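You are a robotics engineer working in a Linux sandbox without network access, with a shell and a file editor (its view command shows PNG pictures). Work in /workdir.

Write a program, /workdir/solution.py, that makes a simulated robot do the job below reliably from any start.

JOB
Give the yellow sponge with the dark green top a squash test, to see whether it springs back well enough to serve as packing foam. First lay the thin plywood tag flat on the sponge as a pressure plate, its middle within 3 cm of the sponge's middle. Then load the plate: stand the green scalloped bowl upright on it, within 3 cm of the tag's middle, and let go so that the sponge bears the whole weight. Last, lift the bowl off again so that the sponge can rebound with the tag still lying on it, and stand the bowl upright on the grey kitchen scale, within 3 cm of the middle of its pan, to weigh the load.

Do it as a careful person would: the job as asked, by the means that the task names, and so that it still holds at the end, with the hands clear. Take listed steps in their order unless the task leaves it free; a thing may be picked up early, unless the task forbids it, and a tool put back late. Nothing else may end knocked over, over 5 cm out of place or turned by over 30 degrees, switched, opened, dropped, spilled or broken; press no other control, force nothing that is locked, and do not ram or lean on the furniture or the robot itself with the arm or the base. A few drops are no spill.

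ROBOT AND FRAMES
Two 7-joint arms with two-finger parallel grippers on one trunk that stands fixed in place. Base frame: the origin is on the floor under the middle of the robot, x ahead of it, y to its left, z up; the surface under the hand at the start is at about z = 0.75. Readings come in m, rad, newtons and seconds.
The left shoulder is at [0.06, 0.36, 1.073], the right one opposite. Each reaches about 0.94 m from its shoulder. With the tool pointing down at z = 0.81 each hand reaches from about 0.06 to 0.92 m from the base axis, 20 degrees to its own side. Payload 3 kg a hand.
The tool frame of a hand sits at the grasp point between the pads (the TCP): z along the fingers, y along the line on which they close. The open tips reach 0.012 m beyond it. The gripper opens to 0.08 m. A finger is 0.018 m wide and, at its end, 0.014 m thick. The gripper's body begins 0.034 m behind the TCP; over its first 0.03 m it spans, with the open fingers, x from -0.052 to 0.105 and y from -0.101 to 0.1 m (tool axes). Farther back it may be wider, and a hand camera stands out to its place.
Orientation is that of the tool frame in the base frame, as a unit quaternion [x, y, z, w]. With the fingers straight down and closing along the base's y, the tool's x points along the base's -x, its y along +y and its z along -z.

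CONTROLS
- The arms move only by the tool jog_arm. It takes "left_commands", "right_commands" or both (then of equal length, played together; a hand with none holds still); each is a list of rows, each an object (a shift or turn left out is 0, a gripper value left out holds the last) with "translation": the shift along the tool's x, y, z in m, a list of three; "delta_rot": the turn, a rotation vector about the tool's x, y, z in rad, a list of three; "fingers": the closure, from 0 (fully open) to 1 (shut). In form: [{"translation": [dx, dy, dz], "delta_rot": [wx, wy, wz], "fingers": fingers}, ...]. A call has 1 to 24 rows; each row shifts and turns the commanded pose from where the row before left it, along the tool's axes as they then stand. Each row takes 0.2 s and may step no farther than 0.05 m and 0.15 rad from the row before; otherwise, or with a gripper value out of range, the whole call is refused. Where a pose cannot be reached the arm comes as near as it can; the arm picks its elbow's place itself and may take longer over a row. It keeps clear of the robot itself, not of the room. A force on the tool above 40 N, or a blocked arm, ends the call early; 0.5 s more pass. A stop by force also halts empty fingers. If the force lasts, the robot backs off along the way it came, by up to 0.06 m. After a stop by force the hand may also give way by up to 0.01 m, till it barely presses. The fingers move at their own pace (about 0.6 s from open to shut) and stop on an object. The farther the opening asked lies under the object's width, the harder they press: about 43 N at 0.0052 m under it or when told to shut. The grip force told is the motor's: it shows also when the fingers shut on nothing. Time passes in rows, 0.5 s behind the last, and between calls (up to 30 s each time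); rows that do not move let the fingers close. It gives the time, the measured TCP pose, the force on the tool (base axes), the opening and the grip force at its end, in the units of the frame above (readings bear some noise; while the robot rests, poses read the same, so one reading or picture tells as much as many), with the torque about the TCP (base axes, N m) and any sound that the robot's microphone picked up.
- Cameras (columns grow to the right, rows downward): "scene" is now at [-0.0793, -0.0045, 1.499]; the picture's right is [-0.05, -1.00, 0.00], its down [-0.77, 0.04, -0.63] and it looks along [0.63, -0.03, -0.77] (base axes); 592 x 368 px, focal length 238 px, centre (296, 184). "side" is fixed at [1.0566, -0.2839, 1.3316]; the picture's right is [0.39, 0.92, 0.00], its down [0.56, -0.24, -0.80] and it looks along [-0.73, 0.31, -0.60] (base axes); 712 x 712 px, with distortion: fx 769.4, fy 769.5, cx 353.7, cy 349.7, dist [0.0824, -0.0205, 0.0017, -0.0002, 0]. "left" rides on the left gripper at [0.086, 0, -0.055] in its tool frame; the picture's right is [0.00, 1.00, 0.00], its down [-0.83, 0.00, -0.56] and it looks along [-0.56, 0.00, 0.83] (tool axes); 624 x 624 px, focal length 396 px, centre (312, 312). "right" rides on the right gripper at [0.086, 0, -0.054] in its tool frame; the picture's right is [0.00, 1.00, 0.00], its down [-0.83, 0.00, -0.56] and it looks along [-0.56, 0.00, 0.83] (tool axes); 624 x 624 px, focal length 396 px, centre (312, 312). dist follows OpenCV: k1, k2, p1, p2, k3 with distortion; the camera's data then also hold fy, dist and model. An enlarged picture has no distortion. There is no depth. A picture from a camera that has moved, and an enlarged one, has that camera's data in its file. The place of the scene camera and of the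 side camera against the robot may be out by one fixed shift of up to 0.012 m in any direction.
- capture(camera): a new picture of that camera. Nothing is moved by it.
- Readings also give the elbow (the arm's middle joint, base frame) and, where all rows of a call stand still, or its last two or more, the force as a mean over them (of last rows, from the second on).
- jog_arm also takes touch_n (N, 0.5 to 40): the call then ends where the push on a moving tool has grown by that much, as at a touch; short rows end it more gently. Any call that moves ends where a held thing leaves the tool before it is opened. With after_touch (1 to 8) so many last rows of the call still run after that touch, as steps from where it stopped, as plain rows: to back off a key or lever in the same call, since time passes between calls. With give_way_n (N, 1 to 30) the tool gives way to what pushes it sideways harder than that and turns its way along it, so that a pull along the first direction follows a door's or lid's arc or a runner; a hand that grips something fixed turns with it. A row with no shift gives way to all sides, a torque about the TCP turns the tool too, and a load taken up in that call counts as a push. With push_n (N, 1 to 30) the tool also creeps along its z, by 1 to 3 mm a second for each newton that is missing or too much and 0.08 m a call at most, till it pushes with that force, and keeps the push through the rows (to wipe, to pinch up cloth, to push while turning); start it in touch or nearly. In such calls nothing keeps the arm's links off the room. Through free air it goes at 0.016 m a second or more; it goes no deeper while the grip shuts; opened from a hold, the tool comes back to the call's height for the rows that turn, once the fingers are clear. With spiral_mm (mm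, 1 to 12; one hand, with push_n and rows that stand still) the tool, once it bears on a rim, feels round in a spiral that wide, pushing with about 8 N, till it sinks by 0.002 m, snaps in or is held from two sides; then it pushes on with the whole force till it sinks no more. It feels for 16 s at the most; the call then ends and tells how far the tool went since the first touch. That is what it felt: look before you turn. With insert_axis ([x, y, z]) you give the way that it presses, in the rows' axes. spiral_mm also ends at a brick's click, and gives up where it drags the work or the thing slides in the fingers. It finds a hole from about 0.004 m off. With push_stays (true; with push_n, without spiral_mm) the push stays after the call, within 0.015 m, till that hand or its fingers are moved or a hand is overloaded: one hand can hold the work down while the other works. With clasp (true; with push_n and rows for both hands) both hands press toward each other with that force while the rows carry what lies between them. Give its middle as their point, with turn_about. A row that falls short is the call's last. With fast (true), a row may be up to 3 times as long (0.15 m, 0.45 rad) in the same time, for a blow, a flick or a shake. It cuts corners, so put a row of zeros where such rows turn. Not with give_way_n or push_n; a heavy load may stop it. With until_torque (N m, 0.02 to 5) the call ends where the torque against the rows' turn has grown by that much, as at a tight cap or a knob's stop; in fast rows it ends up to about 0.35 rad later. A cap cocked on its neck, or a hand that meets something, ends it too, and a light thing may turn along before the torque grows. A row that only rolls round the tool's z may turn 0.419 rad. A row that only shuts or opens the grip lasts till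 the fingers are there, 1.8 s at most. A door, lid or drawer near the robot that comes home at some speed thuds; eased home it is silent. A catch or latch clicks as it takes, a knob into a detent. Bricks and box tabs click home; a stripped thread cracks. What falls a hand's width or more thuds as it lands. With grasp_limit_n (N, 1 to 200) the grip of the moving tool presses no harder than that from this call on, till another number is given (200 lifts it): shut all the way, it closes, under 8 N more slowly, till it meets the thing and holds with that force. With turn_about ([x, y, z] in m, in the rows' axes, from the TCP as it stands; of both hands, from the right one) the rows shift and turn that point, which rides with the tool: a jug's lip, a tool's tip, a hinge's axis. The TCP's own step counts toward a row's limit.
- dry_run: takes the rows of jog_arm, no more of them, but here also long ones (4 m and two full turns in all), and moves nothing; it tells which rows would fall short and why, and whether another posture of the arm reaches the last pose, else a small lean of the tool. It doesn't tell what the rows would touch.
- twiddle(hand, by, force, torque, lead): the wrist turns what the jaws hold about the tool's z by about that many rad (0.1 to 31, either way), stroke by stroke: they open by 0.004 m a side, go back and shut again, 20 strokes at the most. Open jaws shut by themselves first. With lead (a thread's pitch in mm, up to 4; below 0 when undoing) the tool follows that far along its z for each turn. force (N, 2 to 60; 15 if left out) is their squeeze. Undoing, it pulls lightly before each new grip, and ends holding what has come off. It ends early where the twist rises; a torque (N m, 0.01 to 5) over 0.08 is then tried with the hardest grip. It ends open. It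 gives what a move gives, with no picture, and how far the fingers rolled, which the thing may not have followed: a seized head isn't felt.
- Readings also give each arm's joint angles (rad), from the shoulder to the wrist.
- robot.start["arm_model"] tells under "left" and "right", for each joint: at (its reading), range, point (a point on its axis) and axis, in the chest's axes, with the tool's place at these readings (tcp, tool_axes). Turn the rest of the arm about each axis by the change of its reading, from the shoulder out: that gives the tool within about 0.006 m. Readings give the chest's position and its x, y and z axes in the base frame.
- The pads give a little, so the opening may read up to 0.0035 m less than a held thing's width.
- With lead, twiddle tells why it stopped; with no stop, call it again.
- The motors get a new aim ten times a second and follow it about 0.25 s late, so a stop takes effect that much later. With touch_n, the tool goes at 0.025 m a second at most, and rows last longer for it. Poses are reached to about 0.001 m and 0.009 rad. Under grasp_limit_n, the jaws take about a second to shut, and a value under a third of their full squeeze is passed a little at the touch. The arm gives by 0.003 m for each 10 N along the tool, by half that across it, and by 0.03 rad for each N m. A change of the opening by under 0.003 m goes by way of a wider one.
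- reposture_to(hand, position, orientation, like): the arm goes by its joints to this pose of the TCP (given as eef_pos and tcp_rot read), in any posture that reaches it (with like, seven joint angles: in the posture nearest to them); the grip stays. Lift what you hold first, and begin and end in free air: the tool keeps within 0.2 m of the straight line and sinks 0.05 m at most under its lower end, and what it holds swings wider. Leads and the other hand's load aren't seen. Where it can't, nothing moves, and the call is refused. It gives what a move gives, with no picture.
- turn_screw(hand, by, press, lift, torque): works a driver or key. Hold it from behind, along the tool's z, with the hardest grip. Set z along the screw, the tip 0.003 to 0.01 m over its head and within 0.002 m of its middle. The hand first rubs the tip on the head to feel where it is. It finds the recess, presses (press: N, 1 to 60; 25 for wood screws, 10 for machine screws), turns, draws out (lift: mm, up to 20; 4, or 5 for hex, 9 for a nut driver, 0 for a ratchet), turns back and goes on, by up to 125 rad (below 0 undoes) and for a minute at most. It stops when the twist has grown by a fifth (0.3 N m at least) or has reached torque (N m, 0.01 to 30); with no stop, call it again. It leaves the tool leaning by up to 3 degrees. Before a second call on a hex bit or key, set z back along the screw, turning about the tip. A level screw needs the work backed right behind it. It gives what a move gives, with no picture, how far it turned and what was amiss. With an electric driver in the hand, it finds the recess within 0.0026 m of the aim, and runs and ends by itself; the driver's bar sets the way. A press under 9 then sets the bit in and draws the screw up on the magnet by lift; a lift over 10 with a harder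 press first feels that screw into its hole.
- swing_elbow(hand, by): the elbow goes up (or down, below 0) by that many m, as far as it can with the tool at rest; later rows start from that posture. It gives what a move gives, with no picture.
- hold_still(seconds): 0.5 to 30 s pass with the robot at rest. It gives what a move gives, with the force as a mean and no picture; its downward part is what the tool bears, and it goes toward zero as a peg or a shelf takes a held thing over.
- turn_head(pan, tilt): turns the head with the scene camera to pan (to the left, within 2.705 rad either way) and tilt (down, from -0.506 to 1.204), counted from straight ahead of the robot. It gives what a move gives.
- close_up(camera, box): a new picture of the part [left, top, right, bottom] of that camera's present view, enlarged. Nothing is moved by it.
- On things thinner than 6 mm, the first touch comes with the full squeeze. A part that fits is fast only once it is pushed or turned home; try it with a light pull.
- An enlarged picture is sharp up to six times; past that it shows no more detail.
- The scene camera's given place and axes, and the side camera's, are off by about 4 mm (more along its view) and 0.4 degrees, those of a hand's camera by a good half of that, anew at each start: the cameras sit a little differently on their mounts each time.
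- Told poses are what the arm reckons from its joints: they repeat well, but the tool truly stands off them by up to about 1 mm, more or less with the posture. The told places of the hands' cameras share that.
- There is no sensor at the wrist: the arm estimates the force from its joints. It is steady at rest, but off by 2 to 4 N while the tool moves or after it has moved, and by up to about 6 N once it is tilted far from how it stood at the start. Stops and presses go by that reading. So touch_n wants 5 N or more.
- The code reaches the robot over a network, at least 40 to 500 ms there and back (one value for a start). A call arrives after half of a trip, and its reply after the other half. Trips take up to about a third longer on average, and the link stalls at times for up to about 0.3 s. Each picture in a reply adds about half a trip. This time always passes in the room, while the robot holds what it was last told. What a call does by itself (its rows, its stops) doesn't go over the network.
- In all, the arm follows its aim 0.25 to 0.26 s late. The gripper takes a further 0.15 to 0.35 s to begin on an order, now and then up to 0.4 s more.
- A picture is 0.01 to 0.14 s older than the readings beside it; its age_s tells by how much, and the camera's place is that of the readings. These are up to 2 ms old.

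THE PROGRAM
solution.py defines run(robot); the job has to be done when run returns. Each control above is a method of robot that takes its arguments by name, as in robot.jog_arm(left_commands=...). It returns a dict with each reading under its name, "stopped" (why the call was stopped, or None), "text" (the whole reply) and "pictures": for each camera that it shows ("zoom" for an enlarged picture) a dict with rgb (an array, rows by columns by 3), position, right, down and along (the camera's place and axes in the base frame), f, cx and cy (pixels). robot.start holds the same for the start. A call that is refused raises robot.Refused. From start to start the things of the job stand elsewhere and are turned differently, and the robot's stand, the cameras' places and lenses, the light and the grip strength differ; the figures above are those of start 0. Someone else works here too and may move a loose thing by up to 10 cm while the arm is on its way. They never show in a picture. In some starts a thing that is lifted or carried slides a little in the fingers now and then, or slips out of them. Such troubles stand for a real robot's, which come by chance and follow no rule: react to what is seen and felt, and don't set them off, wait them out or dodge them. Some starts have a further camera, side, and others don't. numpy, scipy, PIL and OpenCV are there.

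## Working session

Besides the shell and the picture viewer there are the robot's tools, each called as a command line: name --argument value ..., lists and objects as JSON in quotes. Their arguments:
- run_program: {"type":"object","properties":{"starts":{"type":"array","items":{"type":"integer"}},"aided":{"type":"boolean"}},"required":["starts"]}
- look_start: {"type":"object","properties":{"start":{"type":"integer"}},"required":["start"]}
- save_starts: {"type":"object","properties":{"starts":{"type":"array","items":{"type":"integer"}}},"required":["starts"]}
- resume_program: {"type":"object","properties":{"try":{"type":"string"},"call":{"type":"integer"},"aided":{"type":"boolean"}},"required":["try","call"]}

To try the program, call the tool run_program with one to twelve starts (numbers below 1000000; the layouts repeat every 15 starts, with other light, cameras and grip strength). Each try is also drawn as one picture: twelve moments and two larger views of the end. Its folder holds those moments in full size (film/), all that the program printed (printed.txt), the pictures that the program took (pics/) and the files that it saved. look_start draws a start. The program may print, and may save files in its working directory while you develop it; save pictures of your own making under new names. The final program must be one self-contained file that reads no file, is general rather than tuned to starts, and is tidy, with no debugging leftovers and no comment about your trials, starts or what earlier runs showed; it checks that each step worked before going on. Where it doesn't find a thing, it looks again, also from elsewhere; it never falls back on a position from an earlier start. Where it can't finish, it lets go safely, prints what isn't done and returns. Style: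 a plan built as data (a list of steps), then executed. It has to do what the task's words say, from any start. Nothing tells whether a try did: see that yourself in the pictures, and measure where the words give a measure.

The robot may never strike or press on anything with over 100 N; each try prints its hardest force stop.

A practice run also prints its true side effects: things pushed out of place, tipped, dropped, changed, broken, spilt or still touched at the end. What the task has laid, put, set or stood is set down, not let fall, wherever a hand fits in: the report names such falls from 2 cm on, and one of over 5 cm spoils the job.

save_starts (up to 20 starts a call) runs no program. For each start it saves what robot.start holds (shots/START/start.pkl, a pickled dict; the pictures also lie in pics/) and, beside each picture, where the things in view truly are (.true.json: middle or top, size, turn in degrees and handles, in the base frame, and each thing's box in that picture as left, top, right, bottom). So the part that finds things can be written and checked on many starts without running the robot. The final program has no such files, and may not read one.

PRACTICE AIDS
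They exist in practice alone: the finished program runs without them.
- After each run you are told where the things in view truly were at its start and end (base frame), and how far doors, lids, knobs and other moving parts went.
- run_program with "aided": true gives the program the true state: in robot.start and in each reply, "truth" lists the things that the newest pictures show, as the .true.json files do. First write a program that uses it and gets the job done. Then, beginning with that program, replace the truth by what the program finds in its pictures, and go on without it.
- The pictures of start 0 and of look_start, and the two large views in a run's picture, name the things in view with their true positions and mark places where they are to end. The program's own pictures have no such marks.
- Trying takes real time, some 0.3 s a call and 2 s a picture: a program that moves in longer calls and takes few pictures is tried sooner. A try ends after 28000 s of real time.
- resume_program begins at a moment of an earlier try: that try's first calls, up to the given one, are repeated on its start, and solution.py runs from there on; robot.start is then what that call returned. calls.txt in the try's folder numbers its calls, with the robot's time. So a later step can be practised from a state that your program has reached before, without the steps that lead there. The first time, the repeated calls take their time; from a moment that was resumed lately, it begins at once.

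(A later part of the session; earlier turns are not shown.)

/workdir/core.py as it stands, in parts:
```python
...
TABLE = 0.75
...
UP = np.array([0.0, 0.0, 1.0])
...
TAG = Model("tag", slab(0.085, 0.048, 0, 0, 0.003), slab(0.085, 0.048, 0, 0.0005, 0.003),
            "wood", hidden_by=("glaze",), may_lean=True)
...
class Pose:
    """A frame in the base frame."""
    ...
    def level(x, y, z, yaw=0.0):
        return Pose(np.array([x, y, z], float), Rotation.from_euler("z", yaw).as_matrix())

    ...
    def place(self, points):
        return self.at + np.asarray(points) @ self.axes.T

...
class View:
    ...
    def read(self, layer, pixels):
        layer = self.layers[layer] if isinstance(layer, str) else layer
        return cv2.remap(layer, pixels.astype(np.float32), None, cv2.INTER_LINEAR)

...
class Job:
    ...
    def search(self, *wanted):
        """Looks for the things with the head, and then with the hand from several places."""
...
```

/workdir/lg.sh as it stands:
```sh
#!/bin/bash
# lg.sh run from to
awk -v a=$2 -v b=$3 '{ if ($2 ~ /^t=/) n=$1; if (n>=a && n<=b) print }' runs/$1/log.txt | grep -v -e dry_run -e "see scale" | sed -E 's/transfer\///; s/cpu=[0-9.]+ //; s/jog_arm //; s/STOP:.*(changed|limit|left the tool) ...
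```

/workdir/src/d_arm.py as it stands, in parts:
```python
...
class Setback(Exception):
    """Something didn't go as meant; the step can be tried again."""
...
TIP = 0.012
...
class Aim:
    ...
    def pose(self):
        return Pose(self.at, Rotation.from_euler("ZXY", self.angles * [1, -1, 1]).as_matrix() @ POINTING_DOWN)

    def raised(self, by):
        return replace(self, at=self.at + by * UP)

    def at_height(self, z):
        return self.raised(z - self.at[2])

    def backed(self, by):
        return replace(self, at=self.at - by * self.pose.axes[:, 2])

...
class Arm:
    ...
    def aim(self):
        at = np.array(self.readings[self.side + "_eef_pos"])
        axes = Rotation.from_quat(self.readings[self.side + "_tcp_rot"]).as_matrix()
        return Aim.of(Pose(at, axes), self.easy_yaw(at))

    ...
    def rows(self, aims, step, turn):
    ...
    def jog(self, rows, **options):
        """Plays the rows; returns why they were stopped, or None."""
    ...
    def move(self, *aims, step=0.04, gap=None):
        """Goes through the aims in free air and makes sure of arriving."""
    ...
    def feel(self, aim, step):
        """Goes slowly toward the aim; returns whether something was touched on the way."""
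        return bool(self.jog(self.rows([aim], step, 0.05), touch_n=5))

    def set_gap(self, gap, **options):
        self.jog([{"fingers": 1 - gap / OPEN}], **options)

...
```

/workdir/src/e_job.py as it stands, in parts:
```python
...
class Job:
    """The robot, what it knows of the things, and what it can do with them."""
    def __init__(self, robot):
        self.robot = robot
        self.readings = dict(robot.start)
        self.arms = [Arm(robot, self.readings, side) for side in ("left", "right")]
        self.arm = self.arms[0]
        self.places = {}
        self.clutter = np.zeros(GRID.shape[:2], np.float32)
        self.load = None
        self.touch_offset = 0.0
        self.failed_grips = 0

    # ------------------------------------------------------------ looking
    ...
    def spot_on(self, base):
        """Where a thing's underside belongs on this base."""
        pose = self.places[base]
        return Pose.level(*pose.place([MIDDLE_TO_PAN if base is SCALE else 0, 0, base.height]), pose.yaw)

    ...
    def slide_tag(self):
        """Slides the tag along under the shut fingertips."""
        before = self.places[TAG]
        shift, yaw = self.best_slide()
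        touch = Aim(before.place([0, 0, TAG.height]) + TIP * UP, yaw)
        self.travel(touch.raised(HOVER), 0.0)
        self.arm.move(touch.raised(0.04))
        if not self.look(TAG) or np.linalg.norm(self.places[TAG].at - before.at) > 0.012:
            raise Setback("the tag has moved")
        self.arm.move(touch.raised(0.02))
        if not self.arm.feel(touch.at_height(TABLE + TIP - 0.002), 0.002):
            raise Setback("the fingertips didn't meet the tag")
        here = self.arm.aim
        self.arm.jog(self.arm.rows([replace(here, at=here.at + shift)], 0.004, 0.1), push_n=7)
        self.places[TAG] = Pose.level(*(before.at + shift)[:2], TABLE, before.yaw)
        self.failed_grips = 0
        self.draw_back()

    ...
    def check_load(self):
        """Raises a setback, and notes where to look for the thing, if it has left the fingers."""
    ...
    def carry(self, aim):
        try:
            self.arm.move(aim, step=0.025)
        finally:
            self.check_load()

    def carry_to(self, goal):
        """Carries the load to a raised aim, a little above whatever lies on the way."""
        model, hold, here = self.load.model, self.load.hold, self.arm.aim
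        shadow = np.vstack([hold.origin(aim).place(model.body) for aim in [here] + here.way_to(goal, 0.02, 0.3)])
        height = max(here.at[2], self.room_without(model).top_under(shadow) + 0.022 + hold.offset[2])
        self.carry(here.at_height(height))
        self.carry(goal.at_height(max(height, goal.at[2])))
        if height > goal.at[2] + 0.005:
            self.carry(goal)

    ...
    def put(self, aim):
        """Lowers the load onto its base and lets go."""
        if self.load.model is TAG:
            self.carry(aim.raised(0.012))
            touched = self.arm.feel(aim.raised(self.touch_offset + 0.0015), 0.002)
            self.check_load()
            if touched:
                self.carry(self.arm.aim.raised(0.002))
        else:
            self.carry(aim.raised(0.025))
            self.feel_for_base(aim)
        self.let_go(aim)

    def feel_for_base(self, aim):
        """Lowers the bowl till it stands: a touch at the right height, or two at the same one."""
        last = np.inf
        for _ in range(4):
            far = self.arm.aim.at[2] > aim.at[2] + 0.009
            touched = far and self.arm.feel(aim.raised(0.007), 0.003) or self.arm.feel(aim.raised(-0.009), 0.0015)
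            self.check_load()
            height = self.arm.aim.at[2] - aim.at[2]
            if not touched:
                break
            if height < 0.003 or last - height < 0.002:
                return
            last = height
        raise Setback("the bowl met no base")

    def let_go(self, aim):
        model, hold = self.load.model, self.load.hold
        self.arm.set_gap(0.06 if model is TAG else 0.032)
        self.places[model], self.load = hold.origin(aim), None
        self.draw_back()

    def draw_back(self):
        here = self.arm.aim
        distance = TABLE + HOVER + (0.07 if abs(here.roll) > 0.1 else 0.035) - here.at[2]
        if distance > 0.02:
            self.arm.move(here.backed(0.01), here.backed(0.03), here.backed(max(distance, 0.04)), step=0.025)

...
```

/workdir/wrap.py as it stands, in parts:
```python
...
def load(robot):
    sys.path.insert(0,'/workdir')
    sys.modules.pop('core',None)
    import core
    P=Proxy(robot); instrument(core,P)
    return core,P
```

```bash
cd /workdir && sed -i 's/; s\/0\\.(\[0-9\])\/.\\1\/g/; s\/([^0-9])0\\.([0-9])\/\\1.\\2\/g/' lg.sh && python3 - <<'E'
s=open('src/e_job.py').read()
old=s[s.index('    def feel_for_base'):s.index('    def let_go')]
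new='''    def lower_bowl(self, aim):
        """Lowers the bowl till it stands. A soft base may give way without being felt."""
        last = np.inf
        for _ in range(4):
            far = self.arm.aim.at[2] > aim.at[2] + 0.009
            touched = far and self.arm.feel(aim.raised(0.007), 0.003) or self.arm.feel(aim.raised(-0.004), 0.0015)
            self.check_load()
            height = self.arm.aim.at[2] - aim.at[2]
            if not touched or height < 0.002 or last - height < 0.002:
                return
            last = height

'''
s=s.replace(old,new).replace('self.feel_for_base(aim)','self.lower_bowl(aim)')
old=s[s.index('        self.arm.move(touch.raised(0.02))'):s.index('        self.failed_grips = 0\n        self.draw_back()')]
new='''        self.arm.move(touch.raised(0.02))
        lead = 1.2 * (before.at[2] - TABLE) * shift / np.linalg.norm(shift)
        flat = touch.shifted(lead).at_height(TABLE + TIP - 0.002)
        if not (self.arm.feel(touch.raised(0.004), 0.003) or self.arm.feel(flat, 0.002)):
            raise Setback("the fingertips didn't meet the tag")
        self.arm.jog(self.arm.rows([touch.shifted(shift).at_height(self.arm.aim.at[2])], 0.004, 0.1), push_n=7)
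        self.places[TAG] = Pose.level(*(before.at + shift)[:2], TABLE, before.yaw)
'''
s=s.replace(old,new)
s=s.replace('''        """Slides the tag along under the shut fingertips."""''','''        """Slides the tag along under the shut fingertips; a leaning one is drawn out as it is laid flat."""''')
s=s.replace('''        self.carry(here.at_height(height))
''','''        if height > here.at[2] + 0.002:
            self.carry(here.at_height(height))
''')
open('src/e_job.py','w').write(s)
s=open('src/d_arm.py').read()
s=s.replace('''    def raised(self, by):
        return replace(self, at=self.at + by * UP)
''','''    def shifted(self, by):
        return replace(self, at=self.at + by)

    def raised(self, by):
        return self.shifted(by * UP)
''').replace("return replace(self, at=self.at - by * self.pose.axes[:, 2])","return self.shifted(-by * self.pose.axes[:, 2])")
open('src/d_arm.py','w').write(s)
E
./build.sh; python3 -c "import core"
cat > drop_solution.py <<'E'
import sys; sys.path.insert(0,'/workdir')
import wrap, numpy as np, json, builtins
def run(robot):
    core,P=wrap.load(robot)
    cfg=json.load(open('/workdir/drops.json'))
    key='%.2f'%abs(robot.start['left_eef_pos'][1]) 
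    import os
    n=int(open('/workdir/dropn.txt').read()); open('/workdir/dropn.txt','w').write(str(n+1))
    todo=[list(c) for c in cfg[n%len(cfg)]]
    builtins.print('drops',todo)
    bo=core.Job.bring_over
    def bring(job,base):
        if todo and todo[0][0]==job.load.model.name and todo[0][1]==base.name:
            _,_,dx,dy,dz=todo.pop(0)
            sp=job.spot_on(base); sp=core.Pose.level(*sp.place([dx,dy,dz]),sp.yaw)
            job.carry_to(job.load.hold.aim(sp,job.load.put.yaw))
            job.arm.set_gap(0.06 if job.load.model is core.TAG else 0.03); job.arm.move(job.arm.aim.backed(0.03)); job.arm.set_gap(0)
            job.check_load()
        return bo(job,base)
    core.Job.bring_over=bring
    core.run(P)
E
echo 0 > dropn.txt
cat > drops.json <<'E'
[[["tag","sponge",0.055,0,0.05],["bowl","tag",0.0,0.045,0.04]],
 [["tag","sponge",0.0,0.04,0.05],["bowl","tag",0.0,0.0,0.04],["bowl","scale",0.0,0.085,0.06]],
 [["tag","sponge",0.025,0.01,0.05],["bowl","tag",0.05,0.0,0.04]],
 [["tag","sponge",0.0,-0.062,0.05],["bowl","tag",0.0,0.025,0.04]]]
E
cp drop_solution.py solution.py
```

```text
(no output)
```

run_program --starts '[6,8,10,11]' --aided true

```text
start 6: the program ran to its end; ended at 457 s after 395 calls; force stops 0; side effects: ply tag doesn't lie flat; green scalloped bowl was let fall 5 cm into its place; picture: runs/012_start6/film.png
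truly, at the start (base frame, m): plywood gift tag middle [0.495, -0.009, 0.751], turned 90.0 degrees; sponge middle [0.359, -0.106, 0.766]; green scalloped bowl middle [0.606, 0.15, 0.775], turned -117.0 degrees; kitchen scale pan top [0.568, -0.2, 0.768], turned -90.0 degrees; measuring jug middle [0.6, -0.44, 0.822], turned -70.0 degrees; kitchen scale middle [0.55, -0.2, 0.759], turned -90.0 degrees; green bead strand middle [0.696, -0.232, 0.758]; kitchen scale tare button middle [0.464, -0.255, 0.769], slid to -0.0 (shut 0.0, open 0.002); green bead strand middle [0.707, -0.249, 0.756]; pink bead strand middle [0.523, 0.282, 0.759]; rose pearl strand middle [0.764, 0.197, 0.759]; peach bead strand middle [0.706, -0.152, 0.759]; ash gem box middle [0.611, 0.36, 0.769], turned 91.0 degrees; glue remover spray trigger middle [0.294, -0.38, 0.93], turned to -0.0 degrees (shut 0.0, open 20.0); peach bead strand middle [0.708, -0.141, 0.757]; amber bead strand middle [0.784, 0.262, 0.76]
truly, at the end (base frame, m): plywood gift tag middle [0.339, -0.175, 0.771], turned 132.0 degrees; sponge middle [0.36, -0.137, 0.769]; green scalloped bowl middle [0.414, -0.087, 0.775], turned -125.0 degrees; kitchen scale pan top [0.568, -0.2, 0.768], turned -90.0 degrees; glue remover spray trigger middle [0.294, -0.38, 0.93], turned to -0.0 degrees (shut 0.0, open 20.0); toggles drawer middle [0.339, -0.499, 0.884], slid to 0.0 (shut 0.0, open 0.11); steel hoops drawer middle [0.339, -0.606, 0.884], slid to 0.0 (shut 0.0, open 0.11); glue remover spray middle [0.32, -0.365, 0.862], turned 30.0 degrees; measuring jug middle [0.6, -0.44, 0.822], turned -70.0 degrees; jewellery box lid middle [0.355, 0.36, 0.806], turned to -0.0 degrees (shut 0.0, open 100.0); blue bead strand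 middle [0.531, 0.427, 0.76]; walnut jewellery box middle [0.355, 0.36, 0.775], turned 90.0 degrees; ink pad middle [0.475, 0.545, 0.758], turned 90.0 degrees; findings chest middle [0.335, -0.66, 0.837], turned 90.0 degrees; rubber stamp middle [0.59, 0.545, 0.784], turned 95.0 degrees; shallow gift box lid middle [0.33, 0.58, 0.782], turned 96.0 degrees
truly, parts that move: kitchen scale tare button slides from 0 (shut) to 2 (open) mm: -0 at the start, -0 to -0 on the way, -0 at the end; glue remover spray trigger turns from 0 (shut) to 20 (open) degrees: -0 at the start, -0 to -0 on the way, -0 at the end; jewellery box lid turns from 0 (shut) to 100 (open) degrees: -0 at the start, -0 to -0 on the way, -0 at the end; wood beads drawer slides from 0 (shut) to 110 (open) mm: 0 at the start, 0 to 0 on the way, 0 at the end; toggles drawer slides from 0 (shut) to 110 (open) mm: 0 at the start, 0 to 0 on the way, 0 at the end; steel hoops drawer slides from 0 (shut) to 110 (open) mm: 0 at the start, 0 to 0 on the way, 0 at the end
drops [['tag', 'sponge', 0.055, 0, 0.05], ['bowl', 'tag', 0.0, 0.045, 0.04]]
t=36 setback: the tag slipped out of the fingers
t=40 slide
t=114 setback: the bowl slipped out of the fingers
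t=136 setback: the tag has left the middle of the sponge
t=154 slide
t=205 setback: can't see the tag
t=237 setback: can't see the tag
t=268 setback: can't see the tag
t=299 setback: can't see the tag
t=323 setback: the hand fell short of its aim
t=359 setback: the tag wasn't where it had been
t=359 setback: no arm reaches both the tag and its place
t=359 setback: no arm reaches both the tag and its place
t=359 setback: no arm reaches both the tag and its place
t=359 setback: no arm reaches both the tag and its place
t=359 setback: no arm reaches both the tag and its place
t=359 setback: no arm reaches both the tag and its place
t=359 setback: no arm reaches both the tag and its place
t=359 setback: no arm reaches both the tag and its place
t=359 setback: no arm reaches both the tag and its place
t=359 setback: no arm reaches both the tag and its place
t=359 setback: no arm reaches both the tag and its place
t=359 setback: no arm reaches both the tag and its place
t=457 not done: lay the tag on the sponge; stand the bowl on the tag; let the sponge bear the bowl; stand the bowl on the scale; see that the tag still lies on the sponge

start 8: the program ran to its end; ended at 95 s after 254 calls; force stops 0; side effects: green scalloped bowl was let fall 4 cm into its place; picture: runs/012_start8/film.png
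truly, at the start (base frame, m): plywood gift tag middle [0.502, -0.053, 0.751], turned 90.0 degrees; sponge middle [0.298, -0.229, 0.766]; green scalloped bowl middle [0.574, 0.123, 0.775], turned -121.0 degrees; kitchen scale pan top [0.568, -0.2, 0.768], turned -90.0 degrees; measuring jug middle [0.6, -0.44, 0.822], turned -70.0 degrees; kitchen scale tare button middle [0.464, -0.255, 0.769], slid to -0.0 (shut 0.0, open 0.002); kitchen scale middle [0.55, -0.2, 0.759], turned -90.0 degrees; pink bead strand middle [0.523, 0.282, 0.759]; glue remover spray trigger middle [0.293, -0.38, 0.93], turned to -0.0 degrees (shut 0.0, open 20.0); green bead strand middle [0.696, -0.233, 0.758]; green bead strand middle [0.707, -0.249, 0.756]; beaded wire bangle middle [0.38, 0.19, 0.753], turned 90.0 degrees; glue remover spray middle [0.32, -0.365, 0.862], turned 30.0 degrees; toggles drawer middle [0.339, -0.499, 0.884], slid to 0.0 (shut 0.0, open 0.11); peach bead strand middle [0.706, -0.152, 0.759]; gold heart bead middle [0.705, -0.039, 0.756], turned -100.0 degrees
truly, at the end (base frame, m): plywood gift tag middle [0.294, -0.234, 0.783], turned 84.0 degrees; sponge middle [0.3, -0.228, 0.766]; green scalloped bowl middle [0.292, -0.236, 0.81], turned -123.0 degrees; kitchen scale pan top [0.568, -0.2, 0.768], turned -90.0 degrees; glue remover spray trigger middle [0.293, -0.38, 0.93], turned to -0.0 degrees (shut 0.0, open 20.0); toggles drawer middle [0.339, -0.499, 0.884], slid to 0.0 (shut 0.0, open 0.11); steel hoops drawer middle [0.339, -0.606, 0.884], slid to 0.0 (shut 0.0, open 0.11); wood beads drawer middle [0.339, -0.499, 0.828], slid to 0.0 (shut 0.0, open 0.11); glue remover spray middle [0.32, -0.365, 0.862], turned 30.0 degrees; measuring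 jug middle [0.6, -0.44, 0.822], turned -70.0 degrees; jewellery box lid middle [0.355, 0.36, 0.806], turned to -0.0 degrees (shut 0.0, open 100.0); brass wire drawer middle [0.339, -0.606, 0.828], slid to 0.0 (shut 0.0, open 0.11); blue bead strand middle [0.531, 0.427, 0.76]; repairs drawer middle [0.339, -0.499, 0.772], slid to 0.0 (shut 0.0, open 0.11); walnut jewellery box middle [0.355, 0.36, 0.775], turned 90.0 degrees; findings chest middle [0.335, -0.66, 0.837], turned 90.0 degrees
truly, parts that move: kitchen scale tare button slides from 0 (shut) to 2 (open) mm: -0 at the start, -0 to -0 on the way, -0 at the end; glue remover spray trigger turns from 0 (shut) to 20 (open) degrees: -0 at the start, -0 to -0 on the way, -0 at the end; toggles drawer slides from 0 (shut) to 110 (open) mm: 0 at the start, 0 to 0 on the way, 0 at the end; jewellery box lid turns from 0 (shut) to 100 (open) degrees: -0 at the start, -0 to -0 on the way, -0 at the end; cleaner lid turns from 0 (shut) to 102 (open) degrees: -0 at the start, -0 to -0 on the way, -0 at the end; wood beads drawer slides from 0 (shut) to 110 (open) mm: 0 at the start, 0 to 0 on the way, 0 at the end; repairs drawer slides from 0 (shut) to 110 (open) mm: 0 at the start, 0 to 0 on the way, 0 at the end; steel hoops drawer slides from 0 (shut) to 110 (open) mm: 0 at the start, 0 to 0 on the way, 0 at the end
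drops [['tag', 'sponge', 0.0, 0.04, 0.05], ['bowl', 'tag', 0.0, 0.0, 0.04], ['bowl', 'scale', 0.0, 0.085, 0.06]]
t=29 setback: the tag slipped out of the fingers
t=68 setback: the bowl slipped out of the fingers
t=71 setback: the hand fell short of its aim
t=71 setback: no arm reaches both the bowl and its place
t=71 setback: no arm reaches both the bowl and its place
t=71 setback: no arm reaches both the bowl and its place
t=71 setback: no arm reaches both the bowl and its place
t=71 setback: no arm reaches both the bowl and its place
t=71 setback: no arm reaches both the bowl and its place
t=71 setback: no arm reaches both the bowl and its place
t=71 setback: no arm reaches both the bowl and its place
t=71 setback: no arm reaches both the bowl and its place
t=71 setback: no arm reaches both the bowl and its place
t=71 setback: no arm reaches both the bowl and its place
t=71 setback: no arm reaches both the bowl and its place
t=95 not done: stand the bowl on the tag; let the sponge bear the bowl; stand the bowl on the scale; see that the tag still lies on the sponge

start 10: the program ran to its end; ended at 428 s after 243 calls; force stops 0; side effects: green bowl tipped; sponge tipped; green bowl was dropped, not set down; ply tag doesn't lie flat; green scalloped bowl was let fall 7 cm into its place; picture: runs/012_start10/film.png
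truly, at the start (base frame, m): plywood gift tag middle [0.488, 0.076, 0.751], turned 90.0 degrees; sponge middle [0.466, -0.088, 0.766]; green scalloped bowl middle [0.665, 0.195, 0.775], turned 119.0 degrees; kitchen scale pan top [0.668, -0.1, 0.768], turned -90.0 degrees; glue remover spray trigger middle [0.394, -0.28, 0.93], turned to -0.0 degrees (shut 0.0, open 20.0); measuring jug middle [0.7, -0.34, 0.822], turned -70.0 degrees; toggles drawer middle [0.439, -0.399, 0.884], slid to 0.0 (shut 0.0, open 0.11); glue remover spray middle [0.42, -0.265, 0.862], turned 30.0 degrees; wood beads drawer middle [0.439, -0.399, 0.828], slid to 0.0 (shut 0.0, open 0.11); kitchen scale tare button middle [0.564, -0.155, 0.769], slid to -0.0 (shut 0.0, open 0.002); steel hoops drawer middle [0.439, -0.506, 0.884], slid to 0.0 (shut 0.0, open 0.11); pink bead strand middle [0.623, 0.382, 0.759]; repairs drawer middle [0.439, -0.399, 0.772], slid to 0.0 (shut 0.0, open 0.11); kitchen scale middle [0.65, -0.1, 0.759], turned -90.0 degrees; brass wire drawer middle [0.439, -0.506, 0.828], slid to 0.0 (shut 0.0, open 0.11); beaded wire bangle middle [0.48, 0.29, 0.753], turned 90.0 degrees
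truly, at the end (base frame, m): plywood gift tag middle [0.464, -0.127, 0.781], turned 27.0 degrees; sponge middle [0.474, -0.096, 0.782]; green scalloped bowl middle [0.48, -0.156, 0.78], turned 125.0 degrees; kitchen scale pan top [0.668, -0.1, 0.768], turned -90.0 degrees; toggles drawer middle [0.439, -0.399, 0.884], slid to 0.0 (shut 0.0, open 0.11); steel hoops drawer middle [0.439, -0.506, 0.884], slid to 0.0 (shut 0.0, open 0.11); glue remover spray trigger middle [0.394, -0.28, 0.93], turned to -0.0 degrees (shut 0.0, open 20.0); wood beads drawer middle [0.439, -0.399, 0.828], slid to 0.0 (shut 0.0, open 0.11); brass wire drawer middle [0.439, -0.506, 0.828], slid to 0.0 (shut 0.0, open 0.11); findings chest middle [0.435, -0.56, 0.837], turned 90.0 degrees; jewellery box lid middle [0.455, 0.46, 0.806], turned to -0.0 degrees (shut 0.0, open 100.0); glue remover spray middle [0.42, -0.265, 0.862], turned 30.0 degrees; repairs drawer middle [0.439, -0.399, 0.772], slid to 0.0 (shut 0.0, open 0.11); walnut jewellery box middle [0.455, 0.46, 0.775], turned 90.0 degrees; tags drawer middle [0.439, -0.506, 0.772], slid to 0.0 (shut 0.0, open 0.11); beaded wire bangle middle [0.48, 0.29, 0.753], turned 90.0 degrees
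truly, parts that move: glue remover spray trigger turns from 0 (shut) to 20 (open) degrees: -0 at the start, -0 to -0 on the way, -0 at the end; toggles drawer slides from 0 (shut) to 110 (open) mm: 0 at the start, 0 to 0 on the way, 0 at the end; wood beads drawer slides from 0 (shut) to 110 (open) mm: 0 at the start, 0 to 0 on the way, 0 at the end; kitchen scale tare button slides from 0 (shut) to 2 (open) mm: -0 at the start, -0 to -0 on the way, -0 at the end; steel hoops drawer slides from 0 (shut) to 110 (open) mm: 0 at the start, 0 to 0 on the way, 0 at the end; repairs drawer slides from 0 (shut) to 110 (open) mm: 0 at the start, 0 to 0 on the way, 0 at the end; brass wire drawer slides from 0 (shut) to 110 (open) mm: 0 at the start, 0 to 0 on the way, 0 at the end; jewellery box lid turns from 0 (shut) to 100 (open) degrees: -0 at the start, -0 to -0 on the way, -0 at the end
drops [['tag', 'sponge', 0.0, -0.062, 0.05], ['bowl', 'tag', 0.0, 0.025, 0.04]]
t=31 setback: the tag slipped out of the fingers
t=64 setback: the bowl has moved
t=89 setback: the bowl slipped out of the fingers
t=120 setback: can't see the bowl
t=149 setback: can't see the bowl
t=176 setback: can't see the bowl
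t=206 setback: can't see the bowl
t=234 setback: can't see the bowl
t=262 setback: can't see the bowl
t=289 setback: can't see the bowl
t=316 setback: can't see the bowl
t=342 setback: can't see the bowl
t=369 setback: can't see the bowl
t=396 setback: can't see the bowl
t=424 setback: can't see the bowl
t=428 not done: stand the bowl on the tag; let the sponge bear the bowl; stand the bowl on the scale; see that the tag still lies on the sponge

start 11: the program ran to its end; ended at 218 s after 266 calls; force stops 1, the hardest at 40 N; side effects: green bowl was dropped, not set down; picture: runs/012_start11/film.png
truly, at the start (base frame, m): plywood gift tag middle [0.336, 0.13, 0.751], turned 90.0 degrees; sponge middle [0.381, -0.14, 0.766]; green scalloped bowl middle [0.573, 0.135, 0.775], turned -78.0 degrees; kitchen scale pan top [0.618, -0.15, 0.768], turned -90.0 degrees; measuring jug middle [0.65, -0.39, 0.822], turned -70.0 degrees; glue remover spray trigger middle [0.343, -0.33, 0.93], turned to -0.0 degrees (shut 0.0, open 20.0); glue remover spray middle [0.37, -0.315, 0.862], turned 30.0 degrees; kitchen scale tare button middle [0.514, -0.205, 0.769], slid to -0.0 (shut 0.0, open 0.002); toggles drawer middle [0.389, -0.449, 0.884], slid to 0.0 (shut 0.0, open 0.11); kitchen scale middle [0.6, -0.15, 0.759], turned -90.0 degrees; wood beads drawer middle [0.389, -0.449, 0.828], slid to 0.0 (shut 0.0, open 0.11); beaded wire bangle middle [0.43, 0.24, 0.753], turned 90.0 degrees; green bead strand middle [0.746, -0.183, 0.758]; green bead strand middle [0.757, -0.199, 0.756]; pink bead strand middle [0.573, 0.332, 0.759]; repairs drawer middle [0.389, -0.449, 0.772], slid to 0.0 (shut 0.0, open 0.11)
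truly, at the end (base frame, m): plywood gift tag middle [0.372, -0.132, 0.784], turned 16.0 degrees; sponge middle [0.379, -0.132, 0.766]; green scalloped bowl middle [0.302, -0.798, 0.025], turned -125.0 degrees; kitchen scale pan top [0.618, -0.15, 0.768], turned -90.0 degrees; glue remover spray trigger middle [0.343, -0.33, 0.93], turned to -0.0 degrees (shut 0.0, open 20.0); toggles drawer middle [0.389, -0.449, 0.884], slid to 0.0 (shut 0.0, open 0.11); steel hoops drawer middle [0.389, -0.556, 0.884], slid to 0.0 (shut 0.0, open 0.11); wood beads drawer middle [0.389, -0.449, 0.828], slid to 0.0 (shut 0.0, open 0.11); jewellery box lid middle [0.405, 0.41, 0.806], turned to -0.0 degrees (shut 0.0, open 100.0); glue remover spray middle [0.37, -0.315, 0.862], turned 30.0 degrees; star charms drawer middle [0.389, -0.664, 0.884], slid to 0.0 (shut 0.0, open 0.11); findings chest middle [0.385, -0.61, 0.837], turned 90.0 degrees; repairs drawer middle [0.389, -0.449, 0.772], slid to 0.0 (shut 0.0, open 0.11); measuring jug middle [0.65, -0.39, 0.822], turned -70.0 degrees; walnut jewellery box middle [0.405, 0.41, 0.775], turned 90.0 degrees; blue bead strand middle [0.581, 0.477, 0.76]
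truly, parts that move: glue remover spray trigger turns from 0 (shut) to 20 (open) degrees: -0 at the start, -0 to -0 on the way, -0 at the end; kitchen scale tare button slides from 0 (shut) to 2 (open) mm: -0 at the start, -0 to -0 on the way, -0 at the end; toggles drawer slides from 0 (shut) to 110 (open) mm: 0 at the start, 0 to 0 on the way, 0 at the end; wood beads drawer slides from 0 (shut) to 110 (open) mm: 0 at the start, 0 to 0 on the way, 0 at the end; repairs drawer slides from 0 (shut) to 110 (open) mm: 0 at the start, 0 to 0 on the way, 0 at the end; jewellery box lid turns from 0 (shut) to 100 (open) degrees: -0 at the start, -0 to -0 on the way, -0 at the end; steel hoops drawer slides from 0 (shut) to 110 (open) mm: 0 at the start, 0 to 0 on the way, 0 at the end; star charms drawer slides from 0 (shut) to 110 (open) mm: 0 at the start, 0 to 0 on the way, 0 at the end
drops [['tag', 'sponge', 0.025, 0.01, 0.05], ['bowl', 'tag', 0.05, 0.0, 0.04]]
t=25 setback: the tag slipped out of the fingers
t=41 setback: the tag slipped out of the fingers
t=80 setback: the bowl slipped out of the fingers
t=101 setback: can't see the bowl
t=125 setback: can't see the bowl
t=149 setback: can't see the bowl
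t=172 setback: can't see the bowl
t=191 setback: the bowl wasn't where it had been
t=191 setback: no arm reaches both the bowl and its place
t=191 setback: no arm reaches both the bowl and its place
t=191 setback: no arm reaches both the bowl and its place
t=191 setback: no arm reaches both the bowl and its place
t=191 setback: no arm reaches both the bowl and its place
t=191 setback: no arm reaches both the bowl and its place
t=191 setback: no arm reaches both the bowl and its place
t=191 setback: no arm reaches both the bowl and its place
t=218 not done: stand the bowl on the tag; let the sponge bear the bowl; stand the bowl on the scale; see that the tag still lies on the sponge
```

```bash
cd /workdir && cat lg.sh | tail -1 | cut -c1-300; grep -n "setback" runs/012_start8/log.txt | head -4; grep -m3 DRY runs/012_start8/log.txt | cut -c1-420; awk '/bowl slipped/{f=1} f' runs/012_start8/log.txt | head -8 | cut -c1-260; echo; grep -B12 -A14 -m1 "limit" runs/012_start11/log.txt | grep -v "see s"| cut -c1-250; grep -B1 "see bowl True" runs/012_start11/log.txt | tail -4 | cut -c1-200
```

```text
awk -v a=$2 -v b=$3 '{ if ($2 ~ /^t=/) n=$1; if (n>=a && n<=b) print }' runs/$1/log.txt | grep -v -e dry_run -e "see scale" | sed -E 's/transfer\///; s/cpu=[0-9.]+ //; s/jog_arm //; s/STOP:.*(changed|limit|left the tool).*/STOP \1/; s/ +/ /g; s/([^0-9])0\.([0-9])/\1.\2/g' | cut -c1-${4:-190}
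32:## setback: the tag slipped out of the fingers
81:## setback: the bowl slipped out of the fingers
89:## setback: the hand fell short of its aim
106:## setback: no arm reaches both the bowl and its place
 56 t=  68.8 cpu=0.05 dry_run transfer/approach/choose/reaches l[0.2405, -0.2637, 0.9483] yaw=-60 gap=0.0000 Fz=0.3 DRY:left hand would fall short: row 1 (row 1: the arm would meet the other arm; short by 0.022 m and 0.314 rad; another posture of the arm reaches the last pose)
 57 t=  68.8 cpu=0.00 dry_run transfer/approach/choose/reaches l[0.2405, -0.2637, 0.9483] yaw=-60 gap=0.0000 Fz=0.3 DRY:left hand would fall short: row 1, 4 (row 1: the arm would meet the other arm; short by 0.012 m and 0.14 rad; no clear posture reaches the last pose from here; it does with the tool turned by [-0.07, 
 61 t=  71.4 cpu=0.05 dry_run transfer/approach/choose/reaches l[0.2347, -0.2504, 0.9553] yaw=-73 gap=0.0361 Fz=0.9 DRY:left hand would fall short: row 1 (row 1: the arm would meet the other arm; short by 0.022 m and 0.279 rad; another posture of the arm reaches the last pose)
## setback: the bowl slipped out of the fingers
 55 t=  68.8 cpu=0.00 jog_arm recover/draw_back/move l[0.2405, -0.2637, 0.9483] yaw=-60 gap=0.0000 Fz=0.3 | tag [0.294, -0.234, 0.783] 84.0 1 |bowl [0.292, -0.236, 0.81] -123.0 1 |onge [0.3, -0.228, 0.766]  
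 56 t=  68.8 cpu=0.05 dry_run transfer/approach/choose/reaches l[0.2405, -0.2637, 0.9483] yaw=-60 gap=0.0000 Fz=0.3 DRY:left hand would fall short: row 1 (row 1: the arm would meet the other arm; short by 0.022 m and 0.314 rad; another posture of the arm reach
 57 t=  68.8 cpu=0.00 dry_run transfer/approach/choose/reaches l[0.2405, -0.2637, 0.9483] yaw=-60 gap=0.0000 Fz=0.3 DRY:left hand would fall short: row 1, 4 (row 1: the arm would meet the other arm; short by 0.012 m and 0.14 rad; no clear posture reaches the l
 58 t=  68.8 cpu=0.00 dry_run transfer/approach/choose/reaches l[0.2405, -0.2637, 0.9483] yaw=-60 gap=0.0000 Fz=0.3
      choose (0, -0.043, 0.043) 0.036 take -105 put -105 room 0.048 putroom 0.051
 59 t=  70.6 cpu=0.01 jog_arm transfer/approach/travel/move l[0.2348, -0.2504, 0.9555] yaw=-73 gap=0.0361 Fz=0.7 | tag [0.294, -0.234, 0.783] 84.0 1 |bowl [0.292, -0.236, 0.81] -123.0 1 |onge [0.3, -0.228, 0.766]  
 60 t=  71.4 cpu=0.00 jog_arm transfer/approach/travel/move l[0.2347, -0.2504, 0.9553] yaw=-73 gap=0.0361 Fz=0.9 | tag [0.294, -0.234, 0.783] 84.0 1 |bowl [0.292, -0.236, 0.81] -123.0 1 |onge [0.3, -0.228, 0.766]  

  6 t=   5.8 cpu=0.68 dry_run transfer/approach/choose/reaches l[0.4596, 0.4397, 1.1309] yaw=-0 gap=0.0800 Fz=0.2
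      choose (0, 0, 0.0126) 0.072 take -91 put -168 room 0.071 putroom 0.028
  7 t=  11.8 cpu=0.00 jog_arm transfer/approach/travel/move l[0.3299, 0.1228, 0.8924] yaw=-91 gap=0.0722 Fz=-0.2 | tag [0.336, 0.13, 0.751] 90.0 0 |bowl [0.573, 0.135, 0.775] -78.0 0 |onge [0.381, -0.14, 0.766]  
  8 t=  11.8 cpu=0.00 capture transfer/approach/look l[0.3299, 0.1228, 0.8924] yaw=-91 gap=0.0722 Fz=-0.2 | tag [0.336, 0.13, 0.751] 90.0 0 |bowl [0.573, 0.135, 0.775] -78.0 0 |onge [0.381, -0.14, 0.766]  
      see tag True [0.3369, 0.1308, 0.75] yaw 90 tilt 0 err 1.2
  9 t=  11.8 cpu=0.12 dry_run transfer/approach/choose/reaches l[0.3299, 0.1228, 0.8924] yaw=-91 gap=0.0722 Fz=-0.2
      choose (0, 0, 0.0126) 0.072 take -90 put -168 room 0.062 putroom 0.028
 10 t=  13.6 cpu=0.00 jog_arm transfer/take/move l[0.3375, 0.1315, 0.8125] yaw=-90 gap=0.0722 Fz=0.8 | tag [0.336, 0.13, 0.751] 90.0 0 |bowl [0.573, 0.135, 0.775] -78.0 0 |onge [0.381, -0.14, 0.766]  
 11 t=  13.6 cpu=0.00 capture transfer/take/look l[0.3375, 0.1315, 0.8125] yaw=-90 gap=0.0722 Fz=0.8 | tag [0.336, 0.13, 0.751] 90.0 0 |bowl [0.573, 0.135, 0.775] -78.0 0 |onge [0.381, -0.14, 0.766]  
      see tag True [0.3366, 0.1302, 0.75] yaw 90 tilt 0 err 0.7
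 12 t=  14.9 cpu=0.05 jog_arm transfer/take/reach_down_to_tag/move l[0.3366, 0.1301, 0.7801] yaw=-90 gap=0.0722 Fz=0.6 | tag [0.336, 0.13, 0.751] 90.0 0 |bowl [0.573, 0.135, 0.775] -78.0 0 |onge [0.381, -0.14, 0.766]  
 13 t=  16.4 cpu=0.00 jog_arm transfer/take/reach_down_to_tag/feel l[0.3366, 0.1298, 0.766] yaw=-90 gap=0.0722 Fz=-0.5 | tag [0.336, 0.13, 0.751] 90.0 0 |bowl [0.573, 0.135, 0.775] -78.0 0 |onge [0.381, -0.14, 0.766]  
 14 t=  18.7 cpu=0.00 jog_arm transfer/take/reach_down_to_tag/feel l[0.337, 0.1299, 0.762] yaw=-90 gap=0.0722 Fz=0.2 | tag [0.336, 0.13, 0.751] 90.0 0 |bowl [0.573, 0.135, 0.775] -78.0 0 |onge [0.381, -0.14, 0.766]   STOP:stopped in row 9 (left hand)
 15 t=  19.6 cpu=0.00 jog_arm transfer/take/reach_down_to_tag/move l[0.3369, 0.1299, 0.762] yaw=-90 gap=0.0722 Fz=-0.4 | tag [0.336, 0.13, 0.751] 90.0 0 |bowl [0.573, 0.135, 0.775] -78.0 0 |onge [0.381, -0.14, 0.766]  
 16 t=  21.3 cpu=0.00 jog_arm transfer/take/set_gap l[0.3369, 0.1299, 0.762] yaw=-90 gap=0.0472 Fz=-0.4 | tag [0.337, 0.13, 0.752] 90.0 0 |bowl [0.573, 0.135, 0.775] -78.0 0 |onge [0.381, -0.14, 0.766]  
 17 t=  22.6 cpu=0.01 jog_arm transfer/carry_to/carry/move l[0.3361, 0.1303, 0.8167] yaw=-90 gap=0.0472 Fz=1.2 | tag [0.336, 0.13, 0.806] 90.0 0 |bowl [0.573, 0.135, 0.775] -78.0 0 |onge [0.381, -0.14, 0.766]  
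 18 t=  24.6 cpu=0.00 jog_arm transfer/carry_to/carry/move l[0.3647, 0.003, 0.8299] yaw=-128 gap=0.0000 Fz=0.5 | tag [0.383, 0.004, 0.751] 57.0 0 |bowl [0.573, 0.135, 0.775] -78.0 0 |onge [0.381, -0.14, 0.766]   STOP:stopped in row 7 (left hand): the
## setback: the tag slipped out of the fingers
 19 t=  26.3 cpu=0.00 jog_arm recover/draw_back/move l[0.3643, 0.0033, 0.9157] yaw=-128 gap=0.0000 Fz=-0.9 | tag [0.383, 0.004, 0.751] 57.0 0 |bowl [0.573, 0.135, 0.775] -78.0 0 |onge [0.381, -0.14, 0.766]  
 20 t=  26.3 cpu=0.06 dry_run transfer/approach/choose/reaches l[0.3643, 0.0033, 0.9157] yaw=-128 gap=0.0000 Fz=-0.9
      choose (0, 0, 0.0126) 0.072 take -128 put -168 room 0.059 putroom 0.028
 21 t=  27.9 cpu=0.00 jog_arm transfer/approach/travel/move l[0.3651, 0.0038, 0.8924] yaw=-128 gap=0.0714 Fz=-0.8 | tag [0.383, 0.004, 0.751] 57.0 0 |bowl [0.573, 0.135, 0.775] -78.0 0 |onge [0.381, -0.14, 0.766]  
 22 t=  27.9 cpu=0.00 capture transfer/approach/look l[0.3651, 0.0038, 0.8924] yaw=-128 gap=0.0714 Fz=-0.8 | tag [0.383, 0.004, 0.751] 57.0 0 |bowl [0.573, 0.135, 0.775] -78.0 0 |onge [0.381, -0.14, 0.766]  
      see tag True [0.3851, 0.0037, 0.75] yaw -123 tilt 0 err 2.1
 23 t=  27.9 cpu=0.11 dry_run transfer/approach/choose/reaches l[0.3651, 0.0038, 0.8924] yaw=-128 gap=0.0714 Fz=-0.8
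      choose (0, 0, 0.0126) 0.072 take -123 put -168 room 0.064 putroom 0.028
      see bowl True [0.5742, 0.1345, 0.75] yaw 12 tilt 0 err 1.3
--
      see tag True [0.3717, -0.1315, 0.782] yaw -163 tilt 0 err 0.5
      see bowl True [0.8205, -0.3752, 0.75] yaw -6 tilt 0 err 669.1 BIG
```

View /workdir/runs/012_start8/film.png

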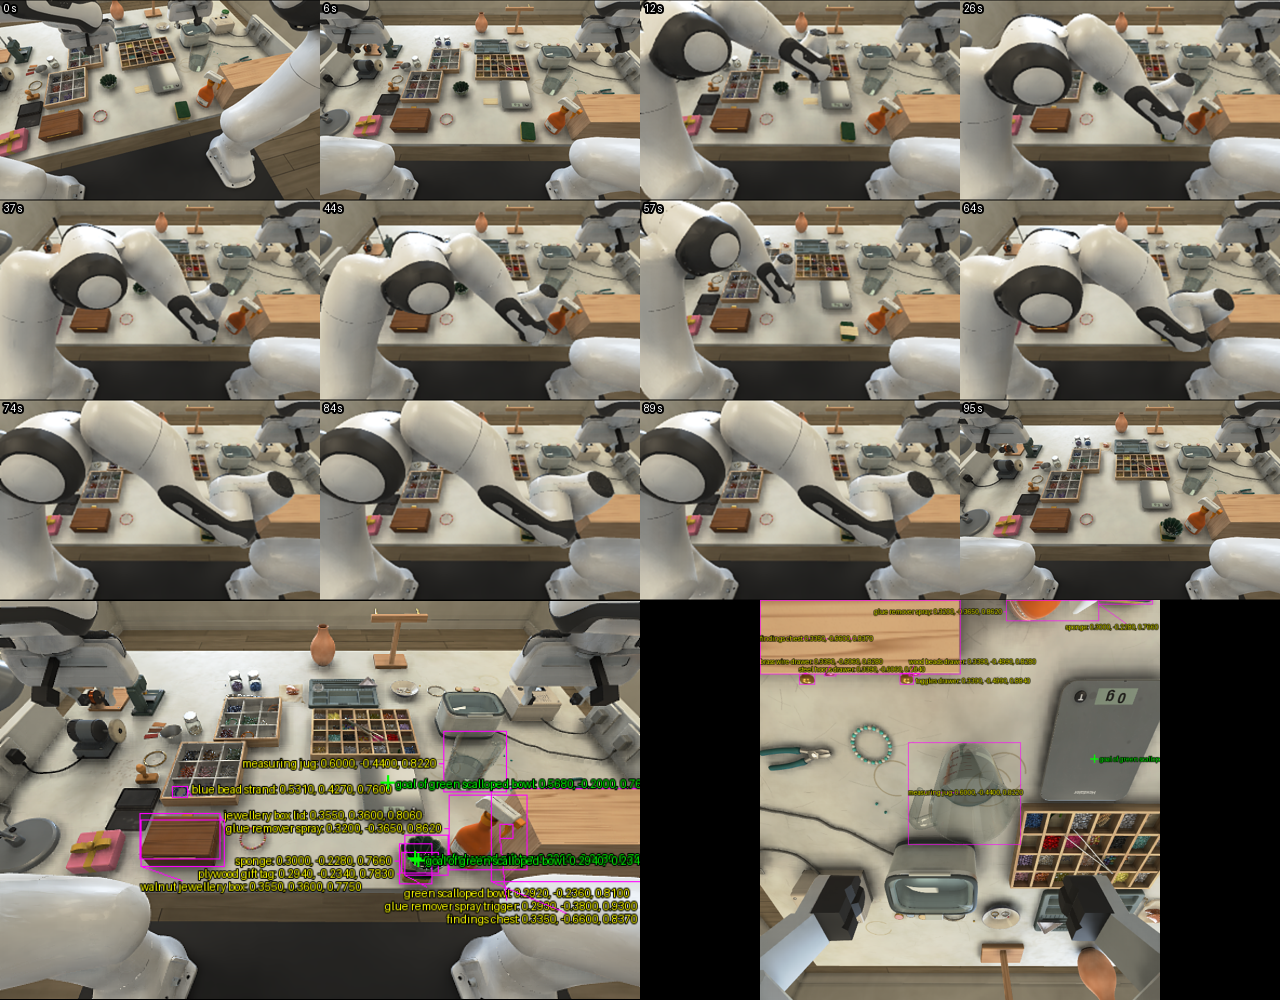

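```bash
cd /workdir && grep -n "STOP" runs/012_start11/log.txt | grep -v "changed" | cut -c1-60,230-400 | head; grep -n -i "40 N" runs/012_start11/calls.txt | head -3; awk '/tag slipped/{c++} c>=2' runs/012_start11/log.txt | grep -v -e "see s" -e dry_run | sed -E 's/transfer\///; s/cpu=[0-9.]+ //; s/jog_arm //; s/\|bowl[^|]*//' | head -18 | cut -c1-210
cat > slides.py <<'E'
import re,sys,glob,numpy as np
for f in sorted(glob.glob(sys.argv[1])):
    out=[];cur=None
    for l in open(f):
        m=re.search(r't= *([\d.]+) .* [lr]\[([^\]]*)\] yaw=(-?\d+) gap=([\d.]+).*\|bowl \[([^\]]*)\] (\S+) (\S+)',l)
        if not m: continue
        p=np.array(eval(m[2]));b=np.array(eval(m[5]));g=float(m[4])
        held=0.0012<g<0.012 and np.linalg.norm(p-b)<0.07
        if held:
            d=round((p[2]-b[2])*1000-18)
            if cur is None: cur=[]; out.append(cur)
            cur.append((d,int(m[7])))
        else: cur=None
    print(f.split('/')[1],[ (max(d for d,_ in c),max(t for _,t in c)) for c in out])
E
python3 slides.py 'runs/0[01][0129]_*/log.txt' 2>&1 | tail -16
```

```text
23: 14 t=  18.7 cpu=0.00 jog_arm transfer/take/reach_down_toped in row 9 (left hand): the force on the tool passed its limit at 40 N (the readings are from after the 
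27: 18 t=  24.6 cpu=0.00 jog_arm transfer/carry_to/carry/movn row 7 (left hand): the held thing left the tool; the commanded pose is now the measured one
47: 32 t=  41.2 cpu=0.00 jog_arm transfer/bring_over/carry_t STOP:stopped in row 6 (left hand): the held thing left the tool; the commanded pose is now the measured one
## setback: the tag slipped out of the fingers
 33 t=  42.7 recover/draw_back/move l[0.3821, -0.1425, 0.9155] yaw=-168 gap=0.0000 Fz=1.0 | tag [0.383, -0.139, 0.784] 12.0 0 |onge [0.381, -0.14, 0.766]  
      choose (0, 0, 0.0126) 0.072 take -169 put -168 room 0.029 putroom 0.029
 35 t=  44.3 approach/travel/move l[0.3811, -0.1414, 0.9238] yaw=-168 gap=0.0722 Fz=0.4 | tag [0.383, -0.139, 0.784] 12.0 0 |onge [0.381, -0.14, 0.766]  
 36 t=  44.3 capture approach/look l[0.3811, -0.1414, 0.9238] yaw=-168 gap=0.0722 Fz=0.4 | tag [0.383, -0.139, 0.784] 12.0 0 |onge [0.381, -0.14, 0.766]  
      see tag True [0.3847, -0.1402, 0.782] yaw -167 tilt 0 err 2.1
      choose (0, 0, 0.0126) 0.072 take -167 put -168 room 0.032 putroom 0.029
 38 t=  46.1 take/move l[0.3844, -0.1401, 0.8455] yaw=-168 gap=0.0722 Fz=1.5 | tag [0.383, -0.139, 0.784] 12.0 0 |onge [0.381, -0.14, 0.766]  
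 39 t=  46.1 capture take/look l[0.3844, -0.1401, 0.8455] yaw=-168 gap=0.0722 Fz=1.5 | tag [0.383, -0.139, 0.784] 12.0 0 |onge [0.381, -0.14, 0.766]  
      see tag True [0.3846, -0.1401, 0.782] yaw -167 tilt 0 err 1.9
 40 t=  47.4 take/reach_down_to_tag/move l[0.3853, -0.1401, 0.8121] yaw=-168 gap=0.0722 Fz=0.4 | tag [0.383, -0.139, 0.784] 12.0 0 |onge [0.381, -0.14, 0.766]  
 41 t=  48.9 take/reach_down_to_tag/feel l[0.3849, -0.1398, 0.7986] yaw=-167 gap=0.0722 Fz=1.3 | tag [0.383, -0.139, 0.784] 12.0 0 |onge [0.381, -0.14, 0.766]  
 42 t=  50.2 take/reach_down_to_tag/move l[0.3845, -0.1395, 0.7938] yaw=-168 gap=0.0722 Fz=1.6 | tag [0.383, -0.139, 0.784] 12.0 0 |onge [0.381, -0.14, 0.766]  
 43 t=  52.1 take/set_gap l[0.3846, -0.1395, 0.7943] yaw=-168 gap=0.0472 Fz=1.4 | tag [0.383, -0.14, 0.784] 13.0 0 |onge [0.382, -0.144, 0.766]  
 44 t=  53.0 bring_over/carry_to/carry/move l[0.3841, -0.1393, 0.8156] yaw=-168 gap=0.0476 Fz=-0.3 | tag [0.383, -0.14, 0.806] 12.0 1 |onge [0.379, -0.132, 0.766]  
 45 t=  54.0 bring_over/carry_to/carry/move l[0.3823, -0.1421, 0.8502] yaw=-168 gap=0.0472 Fz=-1.3 | tag [0.381, -0.143, 0.84] 12.0 1 |onge [0.379, -0.132, 0.766]  
 46 t=  54.0 capture bring_over/look l[0.3823, -0.1421, 0.8502] yaw=-168 gap=0.0472 Fz=-1.3 | tag [0.381, -0.143, 0.84] 12.0 1 |onge [0.379, -0.132, 0.766]  
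 47 t=  55.4 put/carry/move l[0.3798, -0.1327, 0.8065] yaw=-168 gap=0.0472 Fz=-0.2 | tag [0.379, -0.133, 0.796] 12.0 0 |onge [0.379, -0.132, 0.766]  
009_start0 [(1, 1), (0, 1)]
009_start3 [(0, 1), (2, 1)]
009_start5 []
010_start1 [(1, 1), (0, 2)]
010_start5 [(1, 1), (1, 1)]
011_start12 [(3, 3), (1, 4), (1, 2), (1, 2)]
011_start13 [(1, 2), (6, 1)]
011_start14 [(0, 1), (0, 1)]
011_start2 [(0, 1), (0, 1)]
011_start7 [(0, 2), (0, 4)]
011_start9 [(1, 0), (1, 1)]
012_start10 [(1, 1)]
012_start11 [(0, 0)]
012_start6 [(0, 1), (17, 22)]
012_start8 [(0, 1)]
```

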